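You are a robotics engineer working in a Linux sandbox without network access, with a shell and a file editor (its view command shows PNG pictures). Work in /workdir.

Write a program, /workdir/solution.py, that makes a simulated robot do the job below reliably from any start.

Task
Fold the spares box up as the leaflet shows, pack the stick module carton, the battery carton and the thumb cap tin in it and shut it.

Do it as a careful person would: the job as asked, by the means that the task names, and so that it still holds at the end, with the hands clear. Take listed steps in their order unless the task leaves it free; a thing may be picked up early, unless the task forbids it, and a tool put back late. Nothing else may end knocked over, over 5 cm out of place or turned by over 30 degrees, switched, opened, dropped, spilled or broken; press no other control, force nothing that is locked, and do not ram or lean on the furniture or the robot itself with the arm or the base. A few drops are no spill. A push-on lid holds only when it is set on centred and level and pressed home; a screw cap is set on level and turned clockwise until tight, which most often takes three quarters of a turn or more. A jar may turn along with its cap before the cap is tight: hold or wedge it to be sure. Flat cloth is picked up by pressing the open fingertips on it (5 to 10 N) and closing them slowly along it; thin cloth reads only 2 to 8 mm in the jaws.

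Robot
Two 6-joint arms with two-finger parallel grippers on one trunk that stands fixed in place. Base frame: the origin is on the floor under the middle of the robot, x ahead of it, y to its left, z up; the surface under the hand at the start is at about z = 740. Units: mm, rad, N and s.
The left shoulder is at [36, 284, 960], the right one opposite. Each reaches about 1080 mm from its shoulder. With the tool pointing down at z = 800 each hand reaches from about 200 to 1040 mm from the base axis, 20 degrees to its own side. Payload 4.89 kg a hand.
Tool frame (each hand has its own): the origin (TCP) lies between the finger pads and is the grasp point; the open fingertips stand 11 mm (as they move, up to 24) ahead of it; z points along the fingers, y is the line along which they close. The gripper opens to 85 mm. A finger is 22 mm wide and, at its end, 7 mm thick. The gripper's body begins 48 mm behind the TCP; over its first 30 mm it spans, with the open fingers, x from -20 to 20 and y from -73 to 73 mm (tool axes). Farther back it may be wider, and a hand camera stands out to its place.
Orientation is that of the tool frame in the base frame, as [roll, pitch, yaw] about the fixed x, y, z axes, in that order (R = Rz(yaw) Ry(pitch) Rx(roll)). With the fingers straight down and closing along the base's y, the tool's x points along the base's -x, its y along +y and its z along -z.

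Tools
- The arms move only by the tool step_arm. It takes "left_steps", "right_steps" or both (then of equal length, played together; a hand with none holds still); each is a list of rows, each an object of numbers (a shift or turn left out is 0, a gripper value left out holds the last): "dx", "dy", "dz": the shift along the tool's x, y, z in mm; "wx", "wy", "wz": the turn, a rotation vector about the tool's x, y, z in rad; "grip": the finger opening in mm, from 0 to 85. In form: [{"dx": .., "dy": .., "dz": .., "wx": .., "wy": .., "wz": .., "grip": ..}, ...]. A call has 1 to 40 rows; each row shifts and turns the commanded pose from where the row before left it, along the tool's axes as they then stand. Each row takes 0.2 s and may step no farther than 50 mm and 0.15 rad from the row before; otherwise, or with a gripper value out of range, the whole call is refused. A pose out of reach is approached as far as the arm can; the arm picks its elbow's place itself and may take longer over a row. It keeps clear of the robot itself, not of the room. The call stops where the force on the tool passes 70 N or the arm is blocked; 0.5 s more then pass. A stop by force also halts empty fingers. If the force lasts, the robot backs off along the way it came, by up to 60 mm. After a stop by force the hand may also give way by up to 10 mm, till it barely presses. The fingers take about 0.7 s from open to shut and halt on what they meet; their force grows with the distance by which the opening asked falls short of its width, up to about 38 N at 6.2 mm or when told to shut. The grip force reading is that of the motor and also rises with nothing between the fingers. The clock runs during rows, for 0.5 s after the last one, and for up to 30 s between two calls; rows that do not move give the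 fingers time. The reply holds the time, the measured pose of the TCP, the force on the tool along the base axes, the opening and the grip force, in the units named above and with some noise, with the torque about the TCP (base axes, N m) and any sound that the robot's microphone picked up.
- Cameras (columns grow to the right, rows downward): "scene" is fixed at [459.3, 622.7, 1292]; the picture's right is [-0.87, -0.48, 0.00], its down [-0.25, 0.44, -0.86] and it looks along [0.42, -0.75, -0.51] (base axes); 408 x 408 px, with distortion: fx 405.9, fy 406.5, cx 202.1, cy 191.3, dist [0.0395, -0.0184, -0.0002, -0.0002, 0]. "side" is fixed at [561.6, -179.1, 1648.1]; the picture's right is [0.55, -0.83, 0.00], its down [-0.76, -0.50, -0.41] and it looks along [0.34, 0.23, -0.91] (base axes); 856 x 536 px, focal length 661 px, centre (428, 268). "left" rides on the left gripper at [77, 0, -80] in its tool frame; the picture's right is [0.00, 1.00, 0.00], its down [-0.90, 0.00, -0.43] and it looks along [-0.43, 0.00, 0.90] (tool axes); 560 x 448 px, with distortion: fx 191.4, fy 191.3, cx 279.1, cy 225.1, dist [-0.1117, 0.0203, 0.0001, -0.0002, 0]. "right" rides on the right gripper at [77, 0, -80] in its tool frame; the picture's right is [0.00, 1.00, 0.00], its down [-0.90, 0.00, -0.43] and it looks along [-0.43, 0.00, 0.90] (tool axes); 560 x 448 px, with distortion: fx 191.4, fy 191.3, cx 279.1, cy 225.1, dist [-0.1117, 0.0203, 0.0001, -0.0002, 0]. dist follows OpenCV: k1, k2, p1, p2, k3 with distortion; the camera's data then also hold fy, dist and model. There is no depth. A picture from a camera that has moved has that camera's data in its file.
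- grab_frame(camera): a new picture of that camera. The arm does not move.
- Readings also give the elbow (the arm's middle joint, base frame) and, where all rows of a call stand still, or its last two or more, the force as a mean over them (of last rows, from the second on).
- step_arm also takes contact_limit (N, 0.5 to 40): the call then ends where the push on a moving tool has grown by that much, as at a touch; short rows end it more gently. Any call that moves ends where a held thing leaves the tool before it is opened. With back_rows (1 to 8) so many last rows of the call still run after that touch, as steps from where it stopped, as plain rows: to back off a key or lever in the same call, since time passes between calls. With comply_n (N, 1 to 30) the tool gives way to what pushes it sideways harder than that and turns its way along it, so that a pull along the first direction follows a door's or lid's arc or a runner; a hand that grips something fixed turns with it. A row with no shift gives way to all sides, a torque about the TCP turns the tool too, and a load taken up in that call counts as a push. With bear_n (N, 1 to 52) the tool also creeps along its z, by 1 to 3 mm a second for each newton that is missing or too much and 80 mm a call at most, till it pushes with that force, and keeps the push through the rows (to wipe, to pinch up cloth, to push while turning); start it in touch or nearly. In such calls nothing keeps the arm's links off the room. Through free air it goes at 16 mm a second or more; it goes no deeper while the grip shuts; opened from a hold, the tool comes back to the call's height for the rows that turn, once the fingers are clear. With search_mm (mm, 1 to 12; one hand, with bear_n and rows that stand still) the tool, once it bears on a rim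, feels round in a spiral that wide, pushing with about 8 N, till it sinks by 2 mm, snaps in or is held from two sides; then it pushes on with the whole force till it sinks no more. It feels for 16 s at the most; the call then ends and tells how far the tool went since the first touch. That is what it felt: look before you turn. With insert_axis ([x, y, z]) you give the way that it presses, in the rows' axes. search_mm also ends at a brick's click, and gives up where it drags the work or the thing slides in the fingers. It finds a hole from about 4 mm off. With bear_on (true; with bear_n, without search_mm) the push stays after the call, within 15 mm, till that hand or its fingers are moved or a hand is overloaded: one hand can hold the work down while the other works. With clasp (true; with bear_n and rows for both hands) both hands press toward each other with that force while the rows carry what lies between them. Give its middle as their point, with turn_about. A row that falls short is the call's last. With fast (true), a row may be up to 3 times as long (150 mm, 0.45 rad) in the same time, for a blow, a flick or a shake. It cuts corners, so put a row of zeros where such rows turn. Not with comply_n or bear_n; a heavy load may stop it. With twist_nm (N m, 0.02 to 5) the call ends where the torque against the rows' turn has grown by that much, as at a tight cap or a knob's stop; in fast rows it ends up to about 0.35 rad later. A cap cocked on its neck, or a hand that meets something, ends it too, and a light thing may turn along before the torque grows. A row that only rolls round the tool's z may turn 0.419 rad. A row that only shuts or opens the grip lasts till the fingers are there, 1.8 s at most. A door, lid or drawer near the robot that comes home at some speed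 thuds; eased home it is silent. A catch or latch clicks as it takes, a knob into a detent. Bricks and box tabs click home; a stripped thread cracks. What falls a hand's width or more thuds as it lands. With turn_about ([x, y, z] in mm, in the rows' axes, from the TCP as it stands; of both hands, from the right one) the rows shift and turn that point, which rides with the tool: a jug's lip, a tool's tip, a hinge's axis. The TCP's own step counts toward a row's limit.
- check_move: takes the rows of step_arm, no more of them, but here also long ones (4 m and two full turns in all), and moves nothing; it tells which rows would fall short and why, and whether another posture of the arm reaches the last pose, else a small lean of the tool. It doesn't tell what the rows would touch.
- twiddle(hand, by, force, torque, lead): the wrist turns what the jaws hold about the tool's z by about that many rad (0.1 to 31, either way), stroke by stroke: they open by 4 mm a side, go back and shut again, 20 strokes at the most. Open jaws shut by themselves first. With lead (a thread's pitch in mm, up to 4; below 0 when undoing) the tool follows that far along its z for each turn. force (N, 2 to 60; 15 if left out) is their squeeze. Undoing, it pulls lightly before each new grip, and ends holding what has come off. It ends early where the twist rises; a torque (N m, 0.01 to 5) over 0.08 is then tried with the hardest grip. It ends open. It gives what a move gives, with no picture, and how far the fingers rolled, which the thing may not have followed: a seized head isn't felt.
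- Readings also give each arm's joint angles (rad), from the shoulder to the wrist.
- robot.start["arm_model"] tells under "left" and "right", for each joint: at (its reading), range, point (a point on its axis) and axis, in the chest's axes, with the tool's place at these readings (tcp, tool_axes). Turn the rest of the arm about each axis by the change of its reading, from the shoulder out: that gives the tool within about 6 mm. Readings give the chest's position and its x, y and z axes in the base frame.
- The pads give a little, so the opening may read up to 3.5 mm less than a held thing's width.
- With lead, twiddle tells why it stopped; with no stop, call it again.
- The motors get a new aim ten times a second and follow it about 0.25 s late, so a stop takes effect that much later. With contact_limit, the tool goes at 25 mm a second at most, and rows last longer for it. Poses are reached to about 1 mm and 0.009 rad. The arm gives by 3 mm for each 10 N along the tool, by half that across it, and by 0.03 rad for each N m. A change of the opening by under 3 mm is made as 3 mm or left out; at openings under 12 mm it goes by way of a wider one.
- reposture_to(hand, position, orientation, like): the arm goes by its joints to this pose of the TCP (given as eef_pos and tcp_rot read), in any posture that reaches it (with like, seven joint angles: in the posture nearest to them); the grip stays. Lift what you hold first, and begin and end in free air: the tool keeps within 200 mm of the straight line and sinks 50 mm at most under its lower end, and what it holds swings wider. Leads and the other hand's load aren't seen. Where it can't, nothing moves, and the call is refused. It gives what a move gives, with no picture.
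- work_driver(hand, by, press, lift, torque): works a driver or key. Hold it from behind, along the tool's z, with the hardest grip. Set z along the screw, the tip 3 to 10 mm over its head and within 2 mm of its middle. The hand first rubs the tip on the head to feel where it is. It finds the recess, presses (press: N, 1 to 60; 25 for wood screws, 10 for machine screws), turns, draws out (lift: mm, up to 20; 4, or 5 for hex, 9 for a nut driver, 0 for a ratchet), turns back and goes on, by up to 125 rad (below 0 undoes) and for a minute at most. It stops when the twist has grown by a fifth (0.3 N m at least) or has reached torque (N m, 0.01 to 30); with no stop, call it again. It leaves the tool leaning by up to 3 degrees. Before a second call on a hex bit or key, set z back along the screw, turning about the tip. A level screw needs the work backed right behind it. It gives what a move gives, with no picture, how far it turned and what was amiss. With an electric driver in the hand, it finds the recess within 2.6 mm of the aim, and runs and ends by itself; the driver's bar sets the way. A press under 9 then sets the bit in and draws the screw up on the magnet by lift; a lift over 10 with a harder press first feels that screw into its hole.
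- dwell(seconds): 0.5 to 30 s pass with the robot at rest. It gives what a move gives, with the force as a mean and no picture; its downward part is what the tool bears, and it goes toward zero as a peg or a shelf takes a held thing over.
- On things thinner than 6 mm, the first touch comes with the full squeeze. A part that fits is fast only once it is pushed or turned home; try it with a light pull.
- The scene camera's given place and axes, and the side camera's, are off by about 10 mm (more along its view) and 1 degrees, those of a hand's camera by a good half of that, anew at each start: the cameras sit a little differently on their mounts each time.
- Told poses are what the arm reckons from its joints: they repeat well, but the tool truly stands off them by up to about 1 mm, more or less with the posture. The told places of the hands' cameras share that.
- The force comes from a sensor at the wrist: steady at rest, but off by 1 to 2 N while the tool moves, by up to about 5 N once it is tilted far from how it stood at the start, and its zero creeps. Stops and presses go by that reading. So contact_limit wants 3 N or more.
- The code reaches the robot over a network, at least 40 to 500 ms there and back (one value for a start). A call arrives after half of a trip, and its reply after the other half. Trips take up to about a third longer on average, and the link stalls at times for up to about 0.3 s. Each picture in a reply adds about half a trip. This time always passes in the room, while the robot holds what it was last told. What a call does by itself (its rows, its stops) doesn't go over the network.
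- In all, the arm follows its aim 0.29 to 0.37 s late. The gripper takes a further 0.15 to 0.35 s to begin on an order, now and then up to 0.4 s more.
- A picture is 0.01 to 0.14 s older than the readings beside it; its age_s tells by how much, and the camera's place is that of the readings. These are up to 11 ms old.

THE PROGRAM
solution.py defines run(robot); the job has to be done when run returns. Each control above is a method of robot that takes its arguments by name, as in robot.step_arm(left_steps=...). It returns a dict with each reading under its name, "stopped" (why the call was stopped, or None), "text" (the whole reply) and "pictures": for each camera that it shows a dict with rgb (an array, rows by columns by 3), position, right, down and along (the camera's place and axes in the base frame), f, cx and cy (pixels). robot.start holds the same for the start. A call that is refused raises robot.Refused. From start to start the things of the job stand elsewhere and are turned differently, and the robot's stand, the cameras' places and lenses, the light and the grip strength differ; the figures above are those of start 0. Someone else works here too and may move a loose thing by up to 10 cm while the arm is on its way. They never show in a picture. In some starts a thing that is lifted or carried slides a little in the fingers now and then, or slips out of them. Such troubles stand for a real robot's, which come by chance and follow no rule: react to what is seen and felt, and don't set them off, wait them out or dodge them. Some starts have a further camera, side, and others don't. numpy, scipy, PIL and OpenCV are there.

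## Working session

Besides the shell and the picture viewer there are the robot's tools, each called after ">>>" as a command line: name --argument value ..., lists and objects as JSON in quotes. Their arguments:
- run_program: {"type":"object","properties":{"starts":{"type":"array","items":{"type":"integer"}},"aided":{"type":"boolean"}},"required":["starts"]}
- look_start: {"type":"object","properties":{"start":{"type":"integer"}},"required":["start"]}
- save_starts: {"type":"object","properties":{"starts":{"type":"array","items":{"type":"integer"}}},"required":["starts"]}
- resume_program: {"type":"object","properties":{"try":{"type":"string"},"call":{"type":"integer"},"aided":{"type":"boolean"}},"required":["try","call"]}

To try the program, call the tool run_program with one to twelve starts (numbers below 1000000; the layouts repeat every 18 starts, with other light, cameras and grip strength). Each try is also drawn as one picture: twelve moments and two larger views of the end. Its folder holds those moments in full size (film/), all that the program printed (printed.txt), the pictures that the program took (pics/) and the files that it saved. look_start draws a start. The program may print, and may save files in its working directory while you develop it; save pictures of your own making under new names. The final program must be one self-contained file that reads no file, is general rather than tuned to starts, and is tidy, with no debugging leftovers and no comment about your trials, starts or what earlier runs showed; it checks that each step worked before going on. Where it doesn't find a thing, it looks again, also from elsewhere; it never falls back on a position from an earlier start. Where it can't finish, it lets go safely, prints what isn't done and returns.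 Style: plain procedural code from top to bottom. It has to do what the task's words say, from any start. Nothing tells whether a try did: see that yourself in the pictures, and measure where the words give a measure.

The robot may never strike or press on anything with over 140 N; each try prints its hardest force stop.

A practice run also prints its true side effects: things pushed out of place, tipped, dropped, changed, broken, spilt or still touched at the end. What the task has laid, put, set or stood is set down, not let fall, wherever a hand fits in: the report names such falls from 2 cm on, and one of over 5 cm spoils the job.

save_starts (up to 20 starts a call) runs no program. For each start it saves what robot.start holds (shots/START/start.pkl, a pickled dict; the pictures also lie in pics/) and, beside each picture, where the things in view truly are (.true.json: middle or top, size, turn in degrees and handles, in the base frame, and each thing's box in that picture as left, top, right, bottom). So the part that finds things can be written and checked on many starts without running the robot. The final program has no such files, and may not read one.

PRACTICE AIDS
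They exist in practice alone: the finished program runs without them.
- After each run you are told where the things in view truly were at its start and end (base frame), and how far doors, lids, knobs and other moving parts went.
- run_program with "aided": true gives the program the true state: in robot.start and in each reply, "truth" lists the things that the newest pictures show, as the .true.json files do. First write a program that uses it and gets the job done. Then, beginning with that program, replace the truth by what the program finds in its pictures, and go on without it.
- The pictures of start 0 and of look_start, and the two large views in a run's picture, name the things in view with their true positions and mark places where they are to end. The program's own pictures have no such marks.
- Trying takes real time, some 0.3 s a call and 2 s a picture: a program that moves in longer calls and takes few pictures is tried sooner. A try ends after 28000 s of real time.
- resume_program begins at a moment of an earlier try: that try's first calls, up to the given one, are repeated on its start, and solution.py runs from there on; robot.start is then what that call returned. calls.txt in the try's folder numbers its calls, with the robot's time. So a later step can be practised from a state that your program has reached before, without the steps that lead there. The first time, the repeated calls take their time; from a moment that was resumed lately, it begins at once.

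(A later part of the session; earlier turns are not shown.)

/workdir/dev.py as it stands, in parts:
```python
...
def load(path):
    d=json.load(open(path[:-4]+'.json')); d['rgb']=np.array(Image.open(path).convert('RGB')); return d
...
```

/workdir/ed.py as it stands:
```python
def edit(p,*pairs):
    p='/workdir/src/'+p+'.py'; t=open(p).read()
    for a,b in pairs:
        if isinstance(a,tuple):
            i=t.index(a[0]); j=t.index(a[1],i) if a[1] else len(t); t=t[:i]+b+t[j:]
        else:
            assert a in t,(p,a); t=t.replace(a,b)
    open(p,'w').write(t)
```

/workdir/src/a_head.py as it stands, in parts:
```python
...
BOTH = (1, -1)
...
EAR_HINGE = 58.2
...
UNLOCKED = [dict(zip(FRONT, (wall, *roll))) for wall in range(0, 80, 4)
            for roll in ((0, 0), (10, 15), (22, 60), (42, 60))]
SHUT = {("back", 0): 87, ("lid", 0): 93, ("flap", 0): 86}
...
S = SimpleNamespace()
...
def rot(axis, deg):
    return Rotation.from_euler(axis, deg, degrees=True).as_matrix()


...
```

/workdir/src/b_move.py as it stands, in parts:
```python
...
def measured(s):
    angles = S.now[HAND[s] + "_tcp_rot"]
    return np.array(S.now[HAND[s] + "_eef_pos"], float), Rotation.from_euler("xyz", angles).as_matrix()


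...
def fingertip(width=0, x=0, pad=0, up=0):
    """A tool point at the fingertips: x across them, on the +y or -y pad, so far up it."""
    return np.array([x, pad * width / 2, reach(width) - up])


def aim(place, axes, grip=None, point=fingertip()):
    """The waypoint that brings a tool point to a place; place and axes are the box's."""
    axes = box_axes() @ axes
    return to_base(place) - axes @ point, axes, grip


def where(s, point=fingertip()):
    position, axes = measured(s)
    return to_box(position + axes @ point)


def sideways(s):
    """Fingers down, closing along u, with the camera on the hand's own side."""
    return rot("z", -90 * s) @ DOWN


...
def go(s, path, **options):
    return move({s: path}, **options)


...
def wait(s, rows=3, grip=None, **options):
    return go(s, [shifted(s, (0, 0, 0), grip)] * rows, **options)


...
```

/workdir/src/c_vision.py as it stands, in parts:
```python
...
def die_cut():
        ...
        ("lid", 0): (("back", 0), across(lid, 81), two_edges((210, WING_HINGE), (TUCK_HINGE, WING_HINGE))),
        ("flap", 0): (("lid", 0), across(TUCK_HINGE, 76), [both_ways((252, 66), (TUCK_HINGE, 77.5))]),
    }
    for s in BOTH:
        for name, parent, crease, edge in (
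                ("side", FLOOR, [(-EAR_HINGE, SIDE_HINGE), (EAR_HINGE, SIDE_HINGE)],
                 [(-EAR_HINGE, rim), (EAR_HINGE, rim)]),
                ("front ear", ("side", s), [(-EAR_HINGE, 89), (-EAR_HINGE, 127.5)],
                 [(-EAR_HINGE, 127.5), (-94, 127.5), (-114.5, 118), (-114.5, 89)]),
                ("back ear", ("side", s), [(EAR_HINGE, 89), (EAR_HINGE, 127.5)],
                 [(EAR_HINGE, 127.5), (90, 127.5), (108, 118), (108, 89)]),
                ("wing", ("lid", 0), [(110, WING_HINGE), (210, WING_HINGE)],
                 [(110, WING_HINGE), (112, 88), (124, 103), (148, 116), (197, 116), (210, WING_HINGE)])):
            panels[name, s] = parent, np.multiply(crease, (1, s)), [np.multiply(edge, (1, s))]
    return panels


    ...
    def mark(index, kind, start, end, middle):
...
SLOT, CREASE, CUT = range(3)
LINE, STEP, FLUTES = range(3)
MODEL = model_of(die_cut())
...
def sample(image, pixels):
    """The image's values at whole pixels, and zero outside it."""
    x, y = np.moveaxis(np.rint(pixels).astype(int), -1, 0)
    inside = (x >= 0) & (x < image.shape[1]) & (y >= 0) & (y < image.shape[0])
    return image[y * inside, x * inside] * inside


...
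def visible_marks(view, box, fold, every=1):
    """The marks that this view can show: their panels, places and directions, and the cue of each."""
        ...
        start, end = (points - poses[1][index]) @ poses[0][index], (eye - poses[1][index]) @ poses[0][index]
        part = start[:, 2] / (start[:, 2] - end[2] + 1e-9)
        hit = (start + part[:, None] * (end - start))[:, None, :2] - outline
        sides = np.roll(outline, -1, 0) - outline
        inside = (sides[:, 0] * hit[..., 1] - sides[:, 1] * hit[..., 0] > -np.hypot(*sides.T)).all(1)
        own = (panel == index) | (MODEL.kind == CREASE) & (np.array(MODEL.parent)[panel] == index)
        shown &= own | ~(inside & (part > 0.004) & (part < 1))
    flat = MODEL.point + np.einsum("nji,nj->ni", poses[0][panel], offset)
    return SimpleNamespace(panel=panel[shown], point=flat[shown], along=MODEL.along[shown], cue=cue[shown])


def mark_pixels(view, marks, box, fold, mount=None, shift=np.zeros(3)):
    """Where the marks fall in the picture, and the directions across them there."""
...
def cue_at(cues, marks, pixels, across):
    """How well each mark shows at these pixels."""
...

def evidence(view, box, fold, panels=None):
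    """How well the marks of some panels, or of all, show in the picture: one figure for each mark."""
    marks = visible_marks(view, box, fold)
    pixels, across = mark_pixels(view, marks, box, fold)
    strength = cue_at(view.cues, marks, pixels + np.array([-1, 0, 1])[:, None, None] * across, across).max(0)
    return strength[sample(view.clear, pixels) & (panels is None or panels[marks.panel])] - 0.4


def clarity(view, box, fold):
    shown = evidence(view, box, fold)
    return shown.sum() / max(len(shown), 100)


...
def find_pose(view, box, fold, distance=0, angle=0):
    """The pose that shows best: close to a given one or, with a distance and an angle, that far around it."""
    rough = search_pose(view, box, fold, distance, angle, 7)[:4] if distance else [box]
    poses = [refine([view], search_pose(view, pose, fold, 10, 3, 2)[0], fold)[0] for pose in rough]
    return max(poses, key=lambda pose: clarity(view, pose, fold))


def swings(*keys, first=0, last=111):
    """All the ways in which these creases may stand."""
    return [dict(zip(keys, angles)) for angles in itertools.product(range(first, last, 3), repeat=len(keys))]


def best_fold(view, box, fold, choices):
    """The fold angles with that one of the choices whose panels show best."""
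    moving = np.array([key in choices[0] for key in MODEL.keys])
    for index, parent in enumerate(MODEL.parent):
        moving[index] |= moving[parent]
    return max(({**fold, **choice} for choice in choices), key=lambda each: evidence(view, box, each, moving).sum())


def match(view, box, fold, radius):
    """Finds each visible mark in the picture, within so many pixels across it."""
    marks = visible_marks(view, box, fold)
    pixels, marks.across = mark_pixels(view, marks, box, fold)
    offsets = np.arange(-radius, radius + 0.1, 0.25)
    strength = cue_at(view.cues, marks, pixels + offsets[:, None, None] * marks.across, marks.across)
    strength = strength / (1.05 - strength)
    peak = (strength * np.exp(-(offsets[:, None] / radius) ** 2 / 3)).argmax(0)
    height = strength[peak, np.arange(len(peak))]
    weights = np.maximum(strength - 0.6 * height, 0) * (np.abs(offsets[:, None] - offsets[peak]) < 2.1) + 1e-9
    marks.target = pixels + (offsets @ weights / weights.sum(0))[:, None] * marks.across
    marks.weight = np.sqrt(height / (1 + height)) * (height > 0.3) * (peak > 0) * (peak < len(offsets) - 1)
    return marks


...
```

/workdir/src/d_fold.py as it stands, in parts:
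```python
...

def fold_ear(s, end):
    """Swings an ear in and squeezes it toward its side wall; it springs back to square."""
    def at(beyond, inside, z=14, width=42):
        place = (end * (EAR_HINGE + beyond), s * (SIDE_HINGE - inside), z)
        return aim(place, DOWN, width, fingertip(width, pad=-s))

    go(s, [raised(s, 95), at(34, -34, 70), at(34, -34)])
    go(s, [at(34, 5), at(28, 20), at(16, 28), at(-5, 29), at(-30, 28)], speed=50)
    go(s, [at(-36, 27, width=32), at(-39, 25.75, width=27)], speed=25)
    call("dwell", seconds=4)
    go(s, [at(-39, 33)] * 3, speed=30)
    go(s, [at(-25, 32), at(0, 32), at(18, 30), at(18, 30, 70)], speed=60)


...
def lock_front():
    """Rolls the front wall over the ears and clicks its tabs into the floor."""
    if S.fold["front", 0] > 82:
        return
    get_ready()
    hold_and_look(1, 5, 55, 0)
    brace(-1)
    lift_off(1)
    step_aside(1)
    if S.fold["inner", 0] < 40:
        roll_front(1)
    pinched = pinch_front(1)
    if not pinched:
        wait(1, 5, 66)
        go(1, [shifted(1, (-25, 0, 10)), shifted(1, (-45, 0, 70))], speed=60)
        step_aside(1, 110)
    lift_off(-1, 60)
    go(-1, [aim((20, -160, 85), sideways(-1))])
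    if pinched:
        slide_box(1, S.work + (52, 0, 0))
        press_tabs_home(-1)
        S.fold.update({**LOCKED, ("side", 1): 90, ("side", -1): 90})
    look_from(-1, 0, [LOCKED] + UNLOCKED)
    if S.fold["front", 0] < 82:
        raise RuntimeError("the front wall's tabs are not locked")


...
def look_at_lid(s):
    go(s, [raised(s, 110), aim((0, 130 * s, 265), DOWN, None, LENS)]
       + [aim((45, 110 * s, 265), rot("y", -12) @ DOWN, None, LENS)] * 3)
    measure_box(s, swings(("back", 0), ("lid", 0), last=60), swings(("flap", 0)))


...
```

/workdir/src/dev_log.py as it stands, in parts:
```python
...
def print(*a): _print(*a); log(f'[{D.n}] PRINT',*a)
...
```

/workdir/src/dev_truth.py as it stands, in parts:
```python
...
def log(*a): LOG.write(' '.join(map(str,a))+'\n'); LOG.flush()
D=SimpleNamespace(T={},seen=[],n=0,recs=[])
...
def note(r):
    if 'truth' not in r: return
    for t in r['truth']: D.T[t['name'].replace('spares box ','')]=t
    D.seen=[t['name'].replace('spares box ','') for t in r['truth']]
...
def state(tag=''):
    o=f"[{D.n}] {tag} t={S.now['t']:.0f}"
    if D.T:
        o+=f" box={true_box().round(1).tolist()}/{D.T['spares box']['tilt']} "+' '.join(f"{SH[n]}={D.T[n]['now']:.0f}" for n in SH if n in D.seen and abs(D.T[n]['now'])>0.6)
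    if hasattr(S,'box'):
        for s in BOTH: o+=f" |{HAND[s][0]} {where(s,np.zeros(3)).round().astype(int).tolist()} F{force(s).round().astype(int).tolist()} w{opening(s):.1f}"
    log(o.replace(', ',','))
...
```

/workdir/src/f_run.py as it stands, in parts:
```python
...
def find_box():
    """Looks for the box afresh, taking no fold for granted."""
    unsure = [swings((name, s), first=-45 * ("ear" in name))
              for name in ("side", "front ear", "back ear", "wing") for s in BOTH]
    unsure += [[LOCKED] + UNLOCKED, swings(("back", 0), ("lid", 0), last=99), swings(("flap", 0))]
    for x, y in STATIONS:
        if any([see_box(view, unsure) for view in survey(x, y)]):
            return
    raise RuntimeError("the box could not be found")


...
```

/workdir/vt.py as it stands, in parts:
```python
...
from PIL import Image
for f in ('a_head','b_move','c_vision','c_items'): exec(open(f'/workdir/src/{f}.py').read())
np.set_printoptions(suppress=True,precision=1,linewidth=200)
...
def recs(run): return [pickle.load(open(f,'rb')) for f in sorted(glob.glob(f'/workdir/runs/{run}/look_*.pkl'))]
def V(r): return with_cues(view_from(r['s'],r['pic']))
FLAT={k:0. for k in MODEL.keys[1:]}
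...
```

```bash
cd /workdir; cat > tf.py <<'EOF'
exec(open('/workdir/vt.py').read())
import os
def cases():
    out=[]
    for run in sys.argv[1:] or ['053_start0','053_start7','053_start16']:
        for r in recs(run):
            if 'box' not in r or not r['mount'][1].any(): continue
            h=r['tool'][r['s']][0][2]-r['table']
            if not (100<h<175 or h>215): continue
            r['run']=run; out.append(r)
    return out
R=cases(); print(len(R))
from collections import Counter
bad=Counter(); tot=Counter()
for r in R:
    S.mount=r['mount']; S.table=r['table']; v=V(r); fold={**FLAT,**r['allfold']}
    if max(fold.values())<5: continue
    box=find_pose(v,r['box'],fold)
    c=clarity(v,box,fold)
    if c<0.2 or np.abs(box-r['box']).max()>3: continue
    o=''
    for name in ('side','front ear','back ear','wing'):
        for s in BOTH:
            k=(name,s)
            if k not in r['fold']: continue
            if name=='front ear' and fold['front',0]>20: continue
            if name=='back ear' and fold['back',0]>20: continue
            if 'ear' in name and fold['side',s]<60: continue
            f=best_fold(v,box,fold,swings(k,first=-45*('ear' in name)))
            own=(s==r['s']); tot[name,own]+=1
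            if abs(f[k]-fold[k])>9:
                bad[name,own]+=1; o+=f" {name}{s}{'*' if own else ''}:{f[k]}/{fold[k]:.0f}"
    if o: print(r['run'],r['n'],r['s'],'h%.0f c%.2f'%(r['tool'][r['s']][0][2]-r['table'],c),o)
print({k:(bad[k],tot[k]) for k in tot})
EOF
time python3 tf.py
```

```text
207
053_start0 165 -1 h156 c0.36  back ear-1*:-24/-11
053_start0 174 1 h243 c0.37  side-1:0/84 back ear-1:15/-11
053_start0 175 -1 h243 c0.35  back ear1:15/-11
053_start0 220 -1 h149 c0.35  side1:90/80
053_start0 228 -1 h149 c0.35  side1:90/80
053_start0 233 -1 h158 c0.35  back ear-1*:-39/88
053_start0 237 1 h240 c0.41  front ear-1:-45/90
053_start0 238 -1 h241 c0.40  front ear-1*:-45/90
053_start0 287 -1 h230 c0.38  wing-1*:12/-0
053_start0 289 -1 h158 c0.36  wing-1*:84/-0
053_start0 293 1 h241 c0.43  side-1:96/85
053_start0 335 -1 h159 c0.36  back ear-1*:18/88 wing-1*:90/-0
053_start0 344 -1 h159 c0.37  back ear-1*:0/88
053_start0 391 -1 h149 c0.38  wing-1*:108/-0
053_start0 393 -1 h159 c0.37  wing-1*:87/-0
053_start0 402 -1 h158 c0.43  back ear-1*:-9/88
053_start0 407 -1 h241 c0.41  side1:99/90
053_start0 460 -1 h158 c0.40  back ear-1*:-42/88
053_start0 464 1 h240 c0.43  wing-1:81/92
053_start0 465 -1 h240 c0.40  wing1:84/96
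053_start0 469 1 h243 c0.37  side-1:0/90 back ear1*:60/87 back ear-1:12/88
053_start0 470 -1 h242 c0.37  side-1*:0/90 back ear1:15/87 back ear-1*:66/88 wing1:0/96
053_start0 474 1 h220 c0.43  wing-1:81/92
053_start0 475 -1 h220 c0.41  back ear-1*:6/88 wing1:81/96
053_start0 479 1 h308 c0.31  side1*:0/90 side-1:0/90 back ear1*:-45/87 back ear-1:-45/88
053_start0 488 1 h149 c0.44  wing-1:108/92
053_start0 527 1 h113 c0.41  wing-1:0/89
053_start0 544 1 h111 c0.43  wing-1:36/89
053_start0 605 -1 h110 c0.50  wing1:42/94 wing-1*:39/89
053_start7 125 -1 h158 c0.29  wing-1*:15/0
053_start7 178 -1 h148 c0.30  back ear-1*:-6/88
053_start7 186 -1 h148 c0.30  back ear-1*:-6/90
053_start7 194 -1 h148 c0.30  back ear-1*:-6/90
053_start7 204 -1 h159 c0.26  back ear-1*:-9/90
053_start7 217 1 h131 c0.33  back ear1*:15/88
053_start7 231 -1 h158 c0.27  back ear-1*:-9/90
053_start7 252 -1 h149 c0.28  back ear-1*:-6/90
053_start7 257 -1 h159 c0.28  back ear-1*:24/90
053_start7 318 -1 h159 c0.35  side1:75/84 back ear-1*:18/90
053_start7 327 -1 h159 c0.33  side1:75/84 back ear-1*:9/90 wing-1*:78/0
053_start7 369 -1 h230 c0.30  back ear-1*:6/90
053_start7 371 -1 h159 c0.34  side1:75/84 back ear-1*:18/90
053_start7 384 -1 h148 c0.29  side1:75/84
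053_start7 415 -1 h158 c0.35  side1:75/84 back ear-1*:30/90
053_start7 424 -1 h158 c0.32  back ear-1*:9/90 wing-1*:72/0
053_start16 126 -1 h158 c0.38  wing-1*:15/0
053_start16 179 -1 h148 c0.35  side1:93/81
053_start16 184 -1 h158 c0.36  back ear-1*:-24/88
053_start16 188 1 h240 c0.38  front ear-1:-45/90
053_start16 189 -1 h240 c0.42  front ear-1*:-45/90
053_start16 197 -1 h148 c0.35  side1:93/81
053_start16 248 1 h230 c0.30  back ear1*:-6/88
053_start16 251 -1 h158 c0.38  back ear-1*:21/88
053_start16 260 -1 h159 c0.37  back ear-1*:3/88 wing-1*:36/0
053_start16 319 -1 h159 c0.43  back ear-1*:-6/88 wing-1*:21/0
053_start16 378 -1 h158 c0.41  back ear-1*:-30/87
053_start16 382 1 h241 c0.38  wing-1:81/93
053_start16 383 -1 h239 c0.41  wing1:81/91
053_start16 391 1 h148 c0.39  wing-1:105/93
053_start16 438 1 h112 c0.22  wing1*:33/91 wing-1:0/90
053_start16 455 1 h112 c0.38  wing-1:0/90
053_start16 527 -1 h110 c0.50  wing1:42/90 wing-1*:39/90
{('side', True): (2, 161), ('side', False): (14, 148), ('back ear', True): (30, 139), ('wing', False): (15, 98), ('front ear', False): (2, 47), ('back ear', False): (5, 139), ('front ear', True): (2, 36), ('wing', True): (14, 116)}
real	3m42.962s
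user	3m38.066s
sys	0m3.700s
```

```bash
cd /workdir; free -g | head -2; cat > dump.py <<'EOF'
# caches cue images (uint8) and refined poses for the fold tests
exec(open('/workdir/vt.py').read())
import os
os.makedirs('/tmp/cc',exist_ok=True)
for run in sys.argv[1:]:
    for r in recs(run):
        if 'box' not in r or not r['mount'][1].any(): continue
        h=r['tool'][r['s']][0][2]-r['table']
        if not (140<h<175 or 215<h<280): continue
        S.mount=r['mount']; S.table=r['table']; v=V(r); fold={**FLAT,**r['allfold']}
        box=find_pose(v,r['box'],fold); c=clarity(v,box,fold)
        if c<0.2 or np.abs(box-r['box']).max()>3: continue
        if any('carton' in k and abs(r['T'][k]['centre'][2]-752)<1.2 and False for k in r['T']): continue
        r.update(run=run,fit=box,h=h,c=c); pickle.dump(r,open(f"/tmp/cc/{run}_{r['n']:04d}.pkl",'wb'))
EOF
(python3 dump.py 053_start0 & python3 dump.py 053_start7 053_start16; wait); ls /tmp/cc | wc -l; python3 - <<'EOF'
exec(open('/workdir/vt.py').read())
ims=[]
for f,in [('053_start7_0178',),('053_start7_0217',),('053_start0_0289',),('053_start16_0184',)]:
    try: r=pickle.load(open(f'/tmp/cc/{f}.pkl','rb'))
    except Exception as e: print(e); continue
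    ims.append(r['pic']['rgb'])
Image.fromarray(np.hstack(ims)).save('v/a.png')
EOF
```

```text
               total        used        free      shared  buff/cache   available
Mem:               3           0           3           0           0           3
167
[Errno 2] No such file or directory: '/tmp/cc/053_start7_0217.pkl'
```

View /workdir/v/a.png

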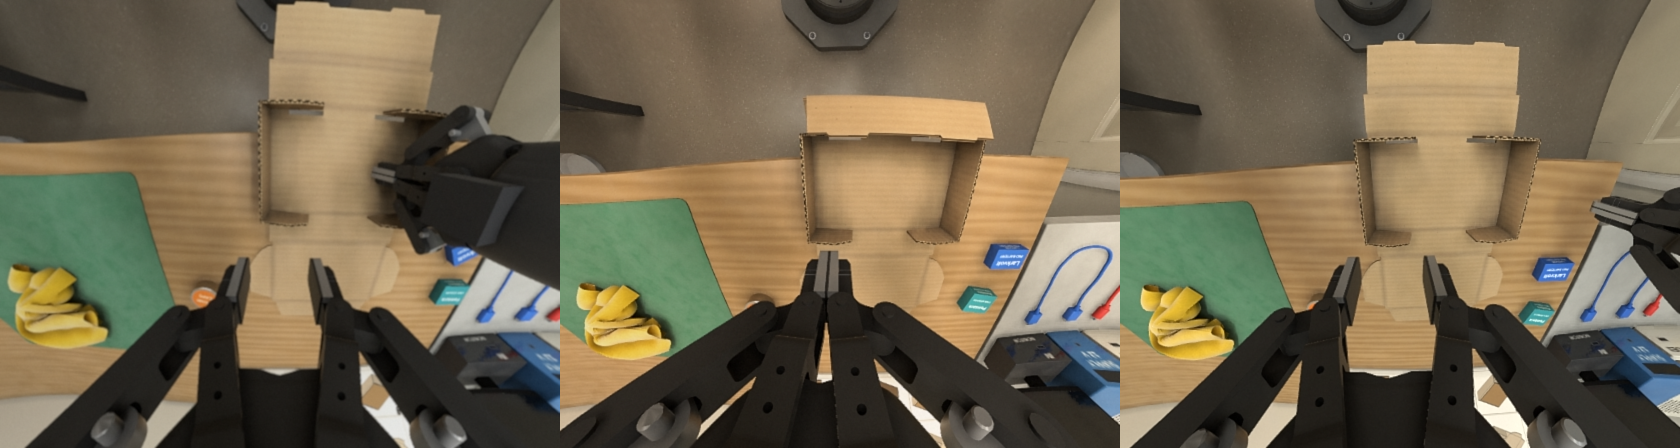

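```bash
cd /workdir; cp -r src src_bak6; python3 - <<'EOF'
exec(open('/workdir/ed.py').read())
edit('c_vision',
("[(-EAR_HINGE, 127.5), (-94, 127.5), (-114.5, 118), (-114.5, 89)]","[(-EAR_HINGE, 127.5), (-94, 127.5), (-114.5, 118), (-114.5, 89), (-EAR_HINGE, 89)]"),
("[(EAR_HINGE, 127.5), (90, 127.5), (108, 118), (108, 89)]","[(EAR_HINGE, 127.5), (90, 127.5), (108, 118), (108, 89), (EAR_HINGE, 89)]"))
EOF
cat > dump2.py <<'EOF'
exec(open('/workdir/vt.py').read())
part=int(sys.argv[1]); out=[]
import copy
def marks_all(v,box,fold):
    m=visible_marks(v,box,fold); p,a=mark_pixels(v,m,box,fold); st=[]
    for cue in range(3):
        mm=copy.copy(m); mm.cue=np.full(len(m.cue),cue)
        st.append(cue_at(v.cues,mm,p+np.array([-1,0,1])[:,None,None]*a,a).max(0))
    # which model mark
    d=np.linalg.norm(m.point[:,None,:2]-MODEL.point[None,:,:2],axis=2)+100*(m.panel[:,None]!=MODEL.panel[None]); idx=d.argmin(1)
    return dict(idx=idx,cue=m.cue,st=np.array(st).T.astype(np.float32),clear=sample(v.clear,p),p=p.astype(np.float32),a=a.astype(np.float32))
for f in sorted(glob.glob('/tmp/cc/053*.pkl'))[part::2]:
    r=pickle.load(open(f,'rb')); S.mount=r['mount']; S.table=r['table']; v=V(r); fold={**FLAT,**r['allfold']}; box=r['fit']
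    for name in ('side','front ear','back ear','wing','flap'):
        for s in (BOTH if name!='flap' else (0,)):
            k=(name,s)
            if k not in r['fold']: continue
            if name=='front ear' and fold['front',0]>20: continue
            if name=='back ear' and fold['back',0]>20: continue
            if 'ear' in name and fold['side',s]<60: continue
            if name in('wing','flap') and fold['back',0]<5 and fold['front',0]<80 and r['n']%3: continue
            H=swings(k,first=-45*('ear' in name))
            out.append(dict(f=f,key=k,s=r['s'],h=r['h'],true=fold[k],u=((r['tool'][r['s']][0]-np.r_[box[:2],0])@rot('z',box[2]))[:2],ang=[h[k] for h in H],m=[marks_all(v,box,{**fold,**h}) for h in H]))
pickle.dump(out,open(f'/tmp/cc/dump{part}.pk','wb'))
EOF
time (python3 dump2.py 0 & python3 dump2.py 1; wait); ls -la /tmp/cc/dump*
```

```text
-rw-r--r-- 1 agent agent 270044677 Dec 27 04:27 /tmp/cc/dump0.pk
-rw-r--r-- 1 agent agent 269771622 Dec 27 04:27 /tmp/cc/dump1.pk
real	2m55.590s
user	5m33.307s
sys	0m13.924s
```

```bash
cd /workdir; cat > sc.py <<'EOF'
exec(open('/workdir/vt.py').read())
from collections import Counter
C=[]
for p in (0,1):
    for c in pickle.load(open(f'/tmp/cc/dump{p}.pk','rb')):
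        moving=np.array([k==c['key'] for k in MODEL.keys])
        for i,pa in enumerate(MODEL.parent): moving[i]|=moving[pa]
        rows=[]
        for h,m in enumerate(c['m']):
            mv=moving[MODEL.panel[m['idx']]]; cl=m['clear']
            fx=~mv&cl
            d=np.linalg.norm(m['p'][mv][:,None]-m['p'][fx][None],axis=2)
            dd=m['p'][mv][:,None]-m['p'][fx][None]
            ac=np.abs((dd*m['a'][fx][None]).sum(2)); par=np.abs(m['a'][mv]@m['a'][fx].T)>0.9
            expl=((d<6)&(ac<2.5)&par).any(1) if fx.any() else np.zeros(mv.sum(),bool)
            own=(MODEL.kind[m['idx']][mv]==CREASE)&(MODEL.panel[m['idx']][mv]==MODEL.keys.index(c['key']))
            rows.append(np.c_[np.full(mv.sum(),h),m['idx'][mv],m['cue'][mv],m['st'][mv],cl[mv],expl,own])
        fixed=[ (lambda m,fx:(m['st'][np.arange(len(fx)),m['cue']][fx]-0.4).sum())(m,~moving[MODEL.panel[m['idx']]]&m['clear']) for m in c['m']]
        c['rows']=np.vstack(rows); c['fixed']=np.array(fixed); del c['m']; C.append(c)
pickle.dump(C,open('/tmp/cc/small.pk','wb'))
EOF
time python3 sc.py; cat > sc2.py <<'EOF'
exec(open('/workdir/vt.py').read())
from collections import Counter
C=pickle.load(open('/tmp/cc/small.pk','rb'))
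bottom=np.array([('ear' in MODEL.keys[p][0]) for p in MODEL.panel])&(np.abs(np.abs(MODEL.point[:,1])-89)<0.1)
def test(name,crease=True,bot=False,fl='f',expl=False,base=0.4,fixed=0,show=False):
    bad=Counter(); tot=Counter()
    for c in C:
        R=c['rows']; h=R[:,0].astype(int); idx=R[:,1].astype(int); cue=R[:,2].astype(int); st=R[:,3:6]
        x=st[np.arange(len(R)),cue].copy(); f=cue==FLUTES
        if fl=='max': x[f]=st[f][:,[0,2]].max(1)
        if fl=='all': x[f]=st[f].max(1)
        if fl=='fs': x[f]=st[f][:,[1,2]].max(1)
        if fl=='mix': x[f]=np.maximum(st[f][:,2],st[f][:,:2].mean(1))
        use=R[:,6]>0
        if not crease: use&=R[:,8]==0
        if not bot: use&=~bottom[idx]
        x=x-base
        if expl: x=np.where(R[:,7]>0,np.minimum(x,0),x)
        sc=np.bincount(h[use],x[use],len(c['ang']))+fixed*c['fixed']; a=c['ang'][sc.argmax()]
        k=(c['key'][0][:7],'lo' if c['h']<200 else 'hi','own' if c['key'][1]==c['s'] else 'oth'); tot[k]+=1
        if abs(a-c['true'])>(9 if c['true']>30 else 13):
            bad[k]+=1
            if show: print('  ',c['f'][8:-4],c['key'],k[1:],c['u'].round(),a,round(c['true']),'sc %.1f true %.1f'%(sc.max(),sc[np.abs(np.array(c['ang'])-c['true'])<4].max()))
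    print(name,sum(bad.values()),' '.join(f"{'/'.join(k)}:{bad[k]}/{tot[k]}" for k in sorted(tot) if bad[k]))
if __name__=='__main__':
    test('old')
    test('nocrease',crease=False)
    test('nocrease+bot',crease=False,bot=True)
    for fl in ('max','all','fs','mix'):
        test('nocrease+bot+'+fl,crease=False,bot=True,fl=fl)
    test('expl',crease=False,bot=True,expl=True)
    test('expl max',crease=False,bot=True,expl=True,fl='max')
    test('expl max fixed',crease=False,bot=True,expl=True,fl='max',fixed=1)
    test('max fixed',crease=False,bot=True,fl='max',fixed=1)
EOF
python3 sc2.py
```

```text
old 70 back ea/hi/oth:4/57 back ea/hi/own:5/57 back ea/lo/own:22/80 flap/hi/oth:3/26 flap/lo/oth:4/14 front e/hi/oth:2/7 front e/hi/own:2/7 side/hi/oth:4/64 side/hi/own:1/64 side/lo/oth:9/96 wing/hi/oth:7/32 wing/lo/oth:2/22 wing/lo/own:5/31
nocrease 56 back ea/hi/oth:4/57 back ea/hi/own:2/57 back ea/lo/own:16/80 flap/hi/oth:3/26 flap/lo/oth:4/14 front e/hi/oth:2/7 front e/hi/own:2/7 side/hi/oth:4/64 side/hi/own:1/64 side/lo/oth:7/96 wing/hi/oth:6/32 wing/lo/oth:1/22 wing/lo/own:4/31
nocrease+bot 37 back ea/hi/oth:3/57 back ea/hi/own:2/57 back ea/lo/own:2/80 flap/hi/oth:3/26 flap/lo/oth:4/14 front e/hi/oth:2/7 front e/hi/own:2/7 side/hi/oth:5/64 side/hi/own:1/64 side/lo/oth:2/96 wing/hi/oth:6/32 wing/lo/oth:1/22 wing/lo/own:4/31
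nocrease+bot+max 93 back ea/hi/oth:3/57 back ea/hi/own:2/57 back ea/lo/own:1/80 flap/hi/oth:3/26 flap/lo/oth:4/14 front e/hi/oth:4/7 front e/hi/own:4/7 front e/lo/oth:3/39 side/hi/oth:13/64 side/hi/own:11/64 side/lo/oth:14/96 side/lo/own:19/100 wing/hi/oth:2/32 wing/hi/own:1/32 wing/lo/oth:3/22 wing/lo/own:6/31
nocrease+bot+all 92 back ea/hi/oth:3/57 back ea/hi/own:2/57 back ea/lo/own:1/80 flap/hi/oth:3/26 flap/lo/oth:4/14 front e/hi/oth:2/7 front e/hi/own:5/7 side/hi/oth:17/64 side/hi/own:16/64 side/lo/oth:13/96 side/lo/own:15/100 wing/hi/oth:1/32 wing/lo/oth:3/22 wing/lo/own:7/31
nocrease+bot+fs 70 back ea/hi/oth:3/57 back ea/hi/own:2/57 back ea/lo/own:1/80 flap/hi/oth:3/26 flap/lo/oth:4/14 front e/hi/oth:2/7 front e/hi/own:5/7 side/hi/oth:17/64 side/hi/own:11/64 side/lo/oth:11/96 side/lo/own:3/100 wing/hi/oth:1/32 wing/lo/oth:1/22 wing/lo/own:6/31
nocrease+bot+mix 72 back ea/hi/oth:3/57 back ea/hi/own:2/57 back ea/lo/own:1/80 flap/hi/oth:3/26 flap/lo/oth:4/14 front e/hi/oth:4/7 front e/hi/own:4/7 side/hi/oth:14/64 side/hi/own:11/64 side/lo/oth:13/96 side/lo/own:6/100 wing/lo/oth:1/22 wing/lo/own:6/31
expl 55 back ea/hi/oth:3/57 back ea/hi/own:2/57 back ea/lo/oth:7/80 flap/hi/oth:3/26 flap/lo/oth:4/14 front e/hi/oth:2/7 front e/hi/own:2/7 side/hi/oth:8/64 side/hi/own:11/64 side/lo/oth:3/96 wing/hi/oth:6/32 wing/lo/oth:1/22 wing/lo/own:3/31
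expl max 106 back ea/hi/oth:3/57 back ea/hi/own:2/57 back ea/lo/oth:10/80 flap/hi/oth:3/26 flap/lo/oth:4/14 front e/hi/oth:4/7 front e/hi/own:4/7 front e/lo/oth:3/39 side/hi/oth:16/64 side/hi/own:18/64 side/lo/oth:4/96 side/lo/own:23/100 wing/hi/oth:2/32 wing/hi/own:1/32 wing/lo/oth:3/22 wing/lo/own:6/31
expl max fixed 116 back ea/hi/oth:7/57 back ea/hi/own:3/57 back ea/lo/own:9/80 flap/hi/oth:3/26 flap/lo/oth:4/14 front e/hi/oth:5/7 front e/hi/own:5/7 front e/lo/oth:14/39 front e/lo/own:6/28 side/hi/oth:14/64 side/hi/own:19/64 side/lo/oth:9/96 side/lo/own:5/100 wing/hi/oth:2/32 wing/hi/own:2/32 wing/lo/oth:3/22 wing/lo/own:6/31
max fixed 105 back ea/hi/oth:4/57 back ea/hi/own:4/57 back ea/lo/own:9/80 flap/hi/oth:3/26 flap/lo/oth:4/14 front e/hi/oth:5/7 front e/hi/own:5/7 front e/lo/oth:2/39 front e/lo/own:8/28 side/hi/oth:13/64 side/hi/own:13/64 side/lo/oth:8/96 side/lo/own:15/100 wing/hi/oth:2/32 wing/hi/own:1/32 wing/lo/oth:3/22 wing/lo/own:6/31
real	0m19.055s
user	0m18.628s
sys	0m0.272s
```

```bash
cd /workdir; python3 - <<'EOF'
exec(open('sc2.py').read().split("if __name__")[0])
test('nocrease+bot',crease=False,bot=True,show=True)
for b in (0.3,0.35,0.45,0.5): test(f'base{b}',crease=False,bot=True,base=b)
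EOF
```

```text
   053_start0_0174 ('side', -1) ('hi', 'oth') [244. 229.] 0 84 sc 0.1 true 0.0
   053_start0_0174 ('back ear', -1) ('hi', 'oth') [244. 229.] 15 -11 sc 0.1 true 0.0
   053_start0_0238 ('front ear', -1) ('hi', 'own') [ 165. -167.] -45 90 sc 0.0 true 0.0
   053_start0_0348 ('side', -1) ('hi', 'oth') [161. 170.] 96 85 sc 6.9 true 6.6
   053_start0_0393 ('wing', -1) ('lo', 'own') [ 19. -61.] 108 0 sc 1.1 true 1.0
   053_start0_0470 ('side', -1) ('hi', 'own') [ 246. -228.] 0 90 sc 0.0 true 0.0
   053_start0_0470 ('back ear', 1) ('hi', 'oth') [ 246. -228.] 0 87 sc 0.1 true 0.0
   053_start0_0470 ('back ear', -1) ('hi', 'own') [ 246. -228.] 0 88 sc 0.1 true 0.0
   053_start0_0470 ('wing', 1) ('hi', 'oth') [ 246. -228.] 0 96 sc 6.2 true 4.6
   053_start0_0475 ('wing', 1) ('hi', 'oth') [  57. -129.] 81 96 sc 3.3 true 2.6
   053_start0_0578 ('flap', 0) ('lo', 'oth') [ 19. -60.] 105 49 sc 6.3 true 2.9
   053_start16_0189 ('front ear', -1) ('hi', 'own') [ 161. -172.] -45 90 sc 0.0 true 0.0
   053_start16_0319 ('back ear', -1) ('lo', 'own') [ 20. -60.] -6 88 sc 4.7 true 4.1
   053_start16_0319 ('wing', -1) ('lo', 'own') [ 20. -60.] 21 0 sc 4.2 true 3.4
   053_start16_0382 ('wing', -1) ('hi', 'oth') [165. 168.] 81 93 sc 4.5 true 2.9
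   053_start16_0425 ('flap', 0) ('hi', 'oth') [ 164. -172.] 78 50 sc 9.0 true 7.9
   053_start16_0508 ('flap', 0) ('lo', 'oth') [ 20. -59.] 105 50 sc 3.4 true 2.9
   053_start7_0318 ('side', 1) ('lo', 'oth') [ 19. -60.] 75 84 sc 3.3 true 1.8
   053_start0_0237 ('front ear', -1) ('hi', 'oth') [163. 170.] -45 90 sc 0.0 true 0.0
   053_start0_0402 ('back ear', -1) ('lo', 'own') [ 19. -59.] -9 88 sc 4.6 true 4.6
   053_start0_0407 ('side', 1) ('hi', 'oth') [ 163. -168.] 99 90 sc 8.0 true 7.5
   053_start0_0464 ('wing', -1) ('hi', 'oth') [163. 171.] 81 92 sc 6.6 true 5.0
   053_start0_0469 ('side', -1) ('hi', 'oth') [243. 231.] 0 90 sc 0.0 true 0.0
   053_start0_0469 ('back ear', 1) ('hi', 'own') [243. 231.] 60 87 sc 0.0 true 0.0
   053_start0_0469 ('back ear', -1) ('hi', 'oth') [243. 231.] 12 88 sc 0.1 true 0.0
   053_start0_0474 ('wing', -1) ('hi', 'oth') [ 56. 129.] 81 92 sc 5.3 true 3.2
   053_start0_0488 ('wing', -1) ('lo', 'oth') [195.  75.] 102 92 sc 1.7 true 1.1
   053_start0_0523 ('flap', 0) ('hi', 'oth') [ 163. -168.] 78 49 sc 8.6 true 7.8
   053_start0_0586 ('flap', 0) ('lo', 'oth') [ 21. -60.] 105 49 sc 3.2 true 2.9
   053_start16_0126 ('wing', -1) ('lo', 'own') [ 21. -58.] 15 0 sc 4.4 true 4.0
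   053_start16_0188 ('front ear', -1) ('hi', 'oth') [165. 170.] -45 90 sc 0.0 true 0.0
   053_start16_0323 ('side', -1) ('hi', 'oth') [165. 169.] 108 90 sc 7.3 true 6.7
   053_start16_0383 ('wing', 1) ('hi', 'oth') [ 162. -174.] 81 91 sc 5.8 true 3.2
   053_start16_0424 ('flap', 0) ('hi', 'oth') [166. 172.] 81 50 sc 7.0 true 5.8
   053_start16_0500 ('flap', 0) ('lo', 'oth') [ 19. -59.] 105 50 sc 5.8 true 2.5
   053_start7_0327 ('wing', -1) ('lo', 'own') [ 21. -57.] 78 0 sc 2.6 true 0.4
   053_start7_0384 ('side', 1) ('lo', 'oth') [ 55. -75.] 75 84 sc 9.2 true 8.3
nocrease+bot 37 back ea/hi/oth:3/57 back ea/hi/own:2/57 back ea/lo/own:2/80 flap/hi/oth:3/26 flap/lo/oth:4/14 front e/hi/oth:2/7 front e/hi/own:2/7 side/hi/oth:5/64 side/hi/own:1/64 side/lo/oth:2/96 wing/hi/oth:6/32 wing/lo/oth:1/22 wing/lo/own:4/31
base0.3 39 back ea/hi/oth:3/57 back ea/hi/own:2/57 back ea/lo/own:2/80 flap/hi/oth:3/26 flap/lo/oth:4/14 front e/hi/oth:2/7 front e/hi/own:2/7 side/hi/oth:7/64 side/hi/own:1/64 side/lo/oth:2/96 wing/hi/oth:6/32 wing/lo/oth:1/22 wing/lo/own:4/31
base0.35 38 back ea/hi/oth:3/57 back ea/hi/own:2/57 back ea/lo/own:2/80 flap/hi/oth:3/26 flap/lo/oth:4/14 front e/hi/oth:2/7 front e/hi/own:2/7 side/hi/oth:6/64 side/hi/own:1/64 side/lo/oth:2/96 wing/hi/oth:6/32 wing/lo/oth:1/22 wing/lo/own:4/31
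base0.45 34 back ea/hi/oth:3/57 back ea/hi/own:2/57 back ea/lo/own:2/80 flap/hi/oth:3/26 flap/lo/oth:4/14 front e/hi/oth:2/7 front e/hi/own:2/7 side/hi/oth:3/64 side/hi/own:1/64 side/lo/oth:2/96 wing/hi/oth:6/32 wing/lo/oth:1/22 wing/lo/own:3/31
base0.5 34 back ea/hi/oth:3/57 back ea/hi/own:2/57 back ea/lo/own:2/80 flap/hi/oth:3/26 flap/lo/oth:4/14 front e/hi/oth:2/7 front e/hi/own:2/7 side/hi/oth:3/64 side/hi/own:1/64 side/lo/oth:2/96 wing/hi/oth:6/32 wing/lo/oth:1/22 wing/lo/own:3/31
```

```bash
cd /workdir; python3 - <<'EOF'
exec(open('sc2.py').read().split("if __name__")[0])
G={}
for c in C:
    R=c['rows']; h=R[:,0].astype(int); idx=R[:,1].astype(int); cue=R[:,2].astype(int); st=R[:,3:6]
    x=st[np.arange(len(R)),cue]-0.45; use=(R[:,6]>0)&(R[:,8]==0)
    sc=np.bincount(h[use],x[use],len(c['ang'])); A=np.array(c['ang'])
    near=np.abs(A-c['true'])<8; far=np.abs(A-c['true'])>25
    k=(c['key'][0],'lo' if c['h']<200 else 'hi','own' if c['key'][1]==c['s'] else 'oth','up' if c['true']>40 else 'flat')
    if c['key'][0]=='wing' and c['h']<200 and c['u'][0]<100: continue
    if c['key'][0]!='wing' and c['h']<200 and c['u'][0]>100: continue
    if c['h']>200 and c['u'][0]>220: continue
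    G.setdefault(k,[]).append(sc[near].max()-sc[far].max())
for k in sorted(G): print(k,len(G[k]),np.percentile(G[k],[0,5,20,50]))
EOF
```

```text
('back ear', 'hi', 'oth', 'flat') 7 [3.  3.2 3.6 3.9]
('back ear', 'hi', 'oth', 'up') 46 [2.4 2.7 3.7 5.4]
('back ear', 'hi', 'own', 'flat') 7 [6.4 6.6 7.1 7.6]
('back ear', 'hi', 'own', 'up') 46 [0.7 2.2 4.1 5. ]
('back ear', 'lo', 'oth', 'flat') 18 [1.9 2.  2.4 3.3]
('back ear', 'lo', 'oth', 'up') 52 [1.1 1.5 2.  2.9]
('back ear', 'lo', 'own', 'flat') 21 [1.3 3.4 4.5 5.6]
('back ear', 'lo', 'own', 'up') 49 [-0.7  0.7  1.7  3.5]
('flap', 'hi', 'oth', 'flat') 19 [3.7 4.1 4.3 5. ]
('flap', 'hi', 'oth', 'up') 4 [-1.  -1.  -0.9 -0.7]
('flap', 'lo', 'oth', 'up') 4 [-3.1 -3.1 -3.1 -1.7]
('front ear', 'hi', 'oth', 'flat') 2 [3.6 3.6 3.6 3.7]
('front ear', 'hi', 'oth', 'up') 5 [0.  0.  0.  5.4]
('front ear', 'hi', 'own', 'flat') 2 [7.3 7.3 7.3 7.3]
('front ear', 'hi', 'own', 'up') 5 [0.  0.  0.  0.7]
('front ear', 'lo', 'oth', 'flat') 18 [3.3 3.4 4.  4.4]
('front ear', 'lo', 'oth', 'up') 21 [5.5 5.5 5.7 6.2]
('front ear', 'lo', 'own', 'flat') 4 [5.5 5.5 5.7 5.9]
('front ear', 'lo', 'own', 'up') 24 [2.9 3.2 3.9 5.9]
('side', 'hi', 'oth', 'flat') 5 [0.5 0.6 0.8 1. ]
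('side', 'hi', 'oth', 'up') 57 [0.2 1.  1.7 2.2]
('side', 'hi', 'own', 'flat') 5 [2.6 2.8 3.3 3.5]
('side', 'hi', 'own', 'up') 57 [0.8 1.5 2.5 5. ]
('side', 'lo', 'oth', 'flat') 16 [6.6 6.7 7.  8.5]
('side', 'lo', 'oth', 'up') 70 [1.4 2.2 4.3 6.1]
('side', 'lo', 'own', 'flat') 16 [4.7 5.  5.4 6.4]
('side', 'lo', 'own', 'up') 74 [11.2 13.1 16.1 18.5]
('wing', 'hi', 'oth', 'flat') 19 [1.8 1.9 2.3 2.7]
('wing', 'hi', 'oth', 'up') 10 [0.9 1.2 1.7 2.3]
('wing', 'hi', 'own', 'flat') 19 [3.7 4.7 6.3 7.3]
('wing', 'hi', 'own', 'up') 10 [2.9 3.6 4.6 5.5]
('wing', 'lo', 'oth', 'flat') 4 [0.1 0.1 0.2 0.3]
('wing', 'lo', 'oth', 'up') 6 [0.1 0.1 0.1 0.4]
('wing', 'lo', 'own', 'flat') 4 [0.4 0.5 0.8 1.2]
('wing', 'lo', 'own', 'up') 6 [6.6 6.7 7.  8.3]
```

```bash
cd /workdir; python3 - <<'EOF'
exec(open('/workdir/ed.py').read())
edit('c_vision',
("    return SimpleNamespace(panel=panel[shown], point=flat[shown], along=MODEL.along[shown], cue=cue[shown])",
 "    return SimpleNamespace(shown=shown, panel=panel[shown], point=flat[shown], along=MODEL.along[shown], cue=cue[shown])"),
(("def evidence(","def clarity("),'''def evidence(view, box, fold, counted=None):
    """How well the counted marks, or all of them, show in the picture: one figure for each mark."""
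    marks = visible_marks(view, box, fold)
    pixels, across = mark_pixels(view, marks, box, fold)
    strength = cue_at(view.cues, marks, pixels + np.array([-1, 0, 1])[:, None, None] * across, across).max(0)
    return strength[sample(view.clear, pixels) & (counted is None or counted[marks.shown])] - 0.4


'''),
(("def best_fold(","def match("),'''def best_fold(view, box, fold, choices):
    """The fold angles with that one of the choices whose panels show best; in doubt, one near the given angles."""
    moving = np.array([key in choices[0] for key in MODEL.keys])
    for index, parent in enumerate(MODEL.parent):
        moving[index] |= moving[parent]
    counted = np.where(MODEL.kind == CREASE, moving[MODEL.parent][MODEL.panel], moving[MODEL.panel])

    def merit(choice):
        change = max(abs(choice[key] - fold[key]) for key in choice)
        return evidence(view, box, {**fold, **choice}, counted).sum() - 1.5 * min(change / 25, 1)

    return {**fold, **max(choices, key=merit)}


'''))
edit('a_head',("(22, 60), (42, 60))]","(22, 60), (42, 60), (56, 35))]"))
edit('d_fold',('''    if S.fold["inner", 0] < 40:
''','''    if S.fold["top", 0] + S.fold["inner", 0] < 60:
'''),
('''                    fold_ear(s, end)
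''','''                    fold_ear(s, end)
                    S.fold[ear] = 88
'''),
('swings(("flap", 0)))','swings(("flap", 0), last=60))'))
edit('f_run',('swings(("flap", 0))]','swings(("flap", 0), last=60)]'))
EOF
grep -n "" runs/053_start7/log.txt | sed -n '/\[20[0-9]\]/,/\[23[0-9]\]/p' | cut -c1-260 | head -30; sed -n 215,226p runs/053_start7/calls.txt | cut -c1-300
```

```text
33:[202] see1 ok=True c=0.35 3.7s box=[635.3,26.5,-0.3] Ls=79 Rs=77 Lfe=89 Rfe=91 Lbe=88 Rbe=86 fw=-0 wt=-0 iw=-0 bw=0 lid=0 Lw=3 Rw=0 tk=0 ERR [2.0,0.2,0.7]
34:[202] see-1 ok=True c=0.30 3.6s box=[632.2,24.7,-0.2] Ls=78 Rs=79 Lfe=88 Rfe=90 Lbe=83 Rbe=91 fw=-0 wt=-0 iw=-0 bw=-0 lid=-0 Lw=3 Rw=3 tk=0 ERR [-1.1,-1.5,0.8]
35:[204] see-1 ok=True c=0.28 2.6s box=[633.5,26.8,-0.3] 
36:[208] items1 batt=[111,207,-59] stic=[201,218,88] thum=-
37:[209] items-1 thum=[203,-193,2]
38:[217] see1 ok=True c=0.34 0.5s box=[634.7,26.5,-0.3] 
39:[222] PRINT Trouble with the step 'fold in the ears': something is in the way of the left hand
40:[226] let_go[] t=535 box=[632.6,26.4,-1.1]/0 Ls=80 Rs=80 Lfe=90 Rfe=90 Lbe=88 Rbe=90 fw=-1 |l [2,231,209] F[0,0,-1] w0.0 |r [0,-230,210] F[0,0,2] w0.0
41:[229] see1 ok=True c=0.35 3.8s box=[634.4,26.2,-0.5] Ls=79 Rs=76 Lfe=89 Rfe=90 Lbe=88 Rbe=91 fw=-0 wt=-0 iw=-0 bw=-0 lid=-0 Lw=3 Rw=0 tk=0 ERR [1.8,-0.0,0.5]
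42:[229] see-1 ok=True c=0.30 3.8s box=[631.6,24.7,-0.4] Ls=78 Rs=79 Lfe=88 Rfe=90 Lbe=83 Rbe=91 fw=-0 wt=-0 iw=-0 bw=-0 lid=-0 Lw=3 Rw=6 tk=0 ERR [-0.9,-1.6,0.7]
43:[231] see-1 ok=True c=0.28 2.5s box=[632.7,26.8,-0.5] 
215 509.1 s step_arm
216 511.4 s step_arm
217 511.6 s grab_frame
218 515.3 s step_arm
219 516.9 s step_arm
220 519.0 s step_arm
221 523.9 s step_arm
222 526.5 s step_arm
223 528.3 s step_arm
224 531.4 s step_arm
225 533.2 s step_arm
226 535.0 s step_arm
```

```bash
cd /workdir; ls runs/053_start7 | grep -v -E "look_|S_0"; ls runs/053_start7/film; grep -n "way of" runs/05[3-7]*/log.txt runs/051*/log.txt | cut -c1-200; sed -n 22,33p runs/053_start7/log.txt | cut -c1-200
```

```text
calls.txt
film
film.png
log.txt
pics
printed.txt
solution.py
00_0s.png
01_69s.png
02_101s.png
03_143s.png
04_203s.png
05_261s.png
06_367s.png
07_454s.png
08_636s.png
09_874s.png
10_970s.png
11_1099s.png
runs/053_start7/log.txt:39:[222] PRINT Trouble with the step 'fold in the ears': something is in the way of the left hand
[130] items-1 thum=[200,-190,8]
[138] see1 ok=True c=0.36 0.5s box=[637.0,23.1,-0.2] 
[146] see1 ok=True c=0.36 0.5s box=[637.3,23.6,-0.4] Lfe=90
[154] see1 ok=True c=0.35 0.5s box=[637.2,23.8,-0.3] Lbe=87
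[162] see-1 ok=True c=0.30 0.5s box=[635.3,24.0,-0.6] 
[170] see-1 ok=True c=0.32 0.6s box=[635.1,24.0,-0.7] Rfe=90
[178] see-1 ok=True c=0.31 0.5s box=[635.3,23.8,-0.5] Rbe=-8 !Rbe -8/88
[186] see-1 ok=True c=0.31 0.5s box=[635.3,23.8,-0.5] Rbe=-7 !Rbe -7/90
[194] see-1 ok=True c=0.30 0.6s box=[635.6,23.7,-0.3] Rbe=-7 !Rbe -7/90
[194] PRINT Trouble with the step 'fold in the ears': the right back ear does not stay in
[199] let_go[] t=469 box=[633.4,26.2,-1.0]/0 Ls=80 Rs=80 Lfe=90 Rfe=90 Lbe=88 Rbe=90 fw=-1 |l [4,230,194] F[-1,1,-1] w0.0 |r [56,-230,209] F[0,0,0] w56.0
[202] see1 ok=True c=0.35 3.7s box=[635.3,26.5,-0.3] Ls=79 Rs=77 Lfe=89 Rfe=91 Lbe=88 Rbe=86 fw=-0 wt=-0 iw=-0 bw=0 lid=0 Lw=3 Rw=0 tk=0 ERR [2.0,0.2,0.7]
```

```bash
cd /workdir; cp src/dev_r.py src/dev_r_front.py; cat > src/dev_r.py <<'EOF'

def restore(robot,path):
    vars(S).update(pickle.load(open(path,'rb'))); S.robot=robot; S.now=robot.start; note(robot.start); D.n=0
def run(robot):
    restore(robot,'/workdir/runs/053_start7/S_0255.pkl'); S.aim={s:measured(s) for s in BOTH}
    S.box=np.array([634.7,26.5,-0.3]); state('begin'); s=1
    axes, edge = rot("x", -15 * s) @ sideways(s), fingertip(x=11)
    r=go(s,[aim((5,55,7),axes,0,edge)],contact_limit=9); log(r,S.now['text']); state('after'); log(where(s,edge))
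    wait(s,4); state('rest')
    log(S.now['text'])
EOF
./mkd dev_r
```

```text
(no output)
```

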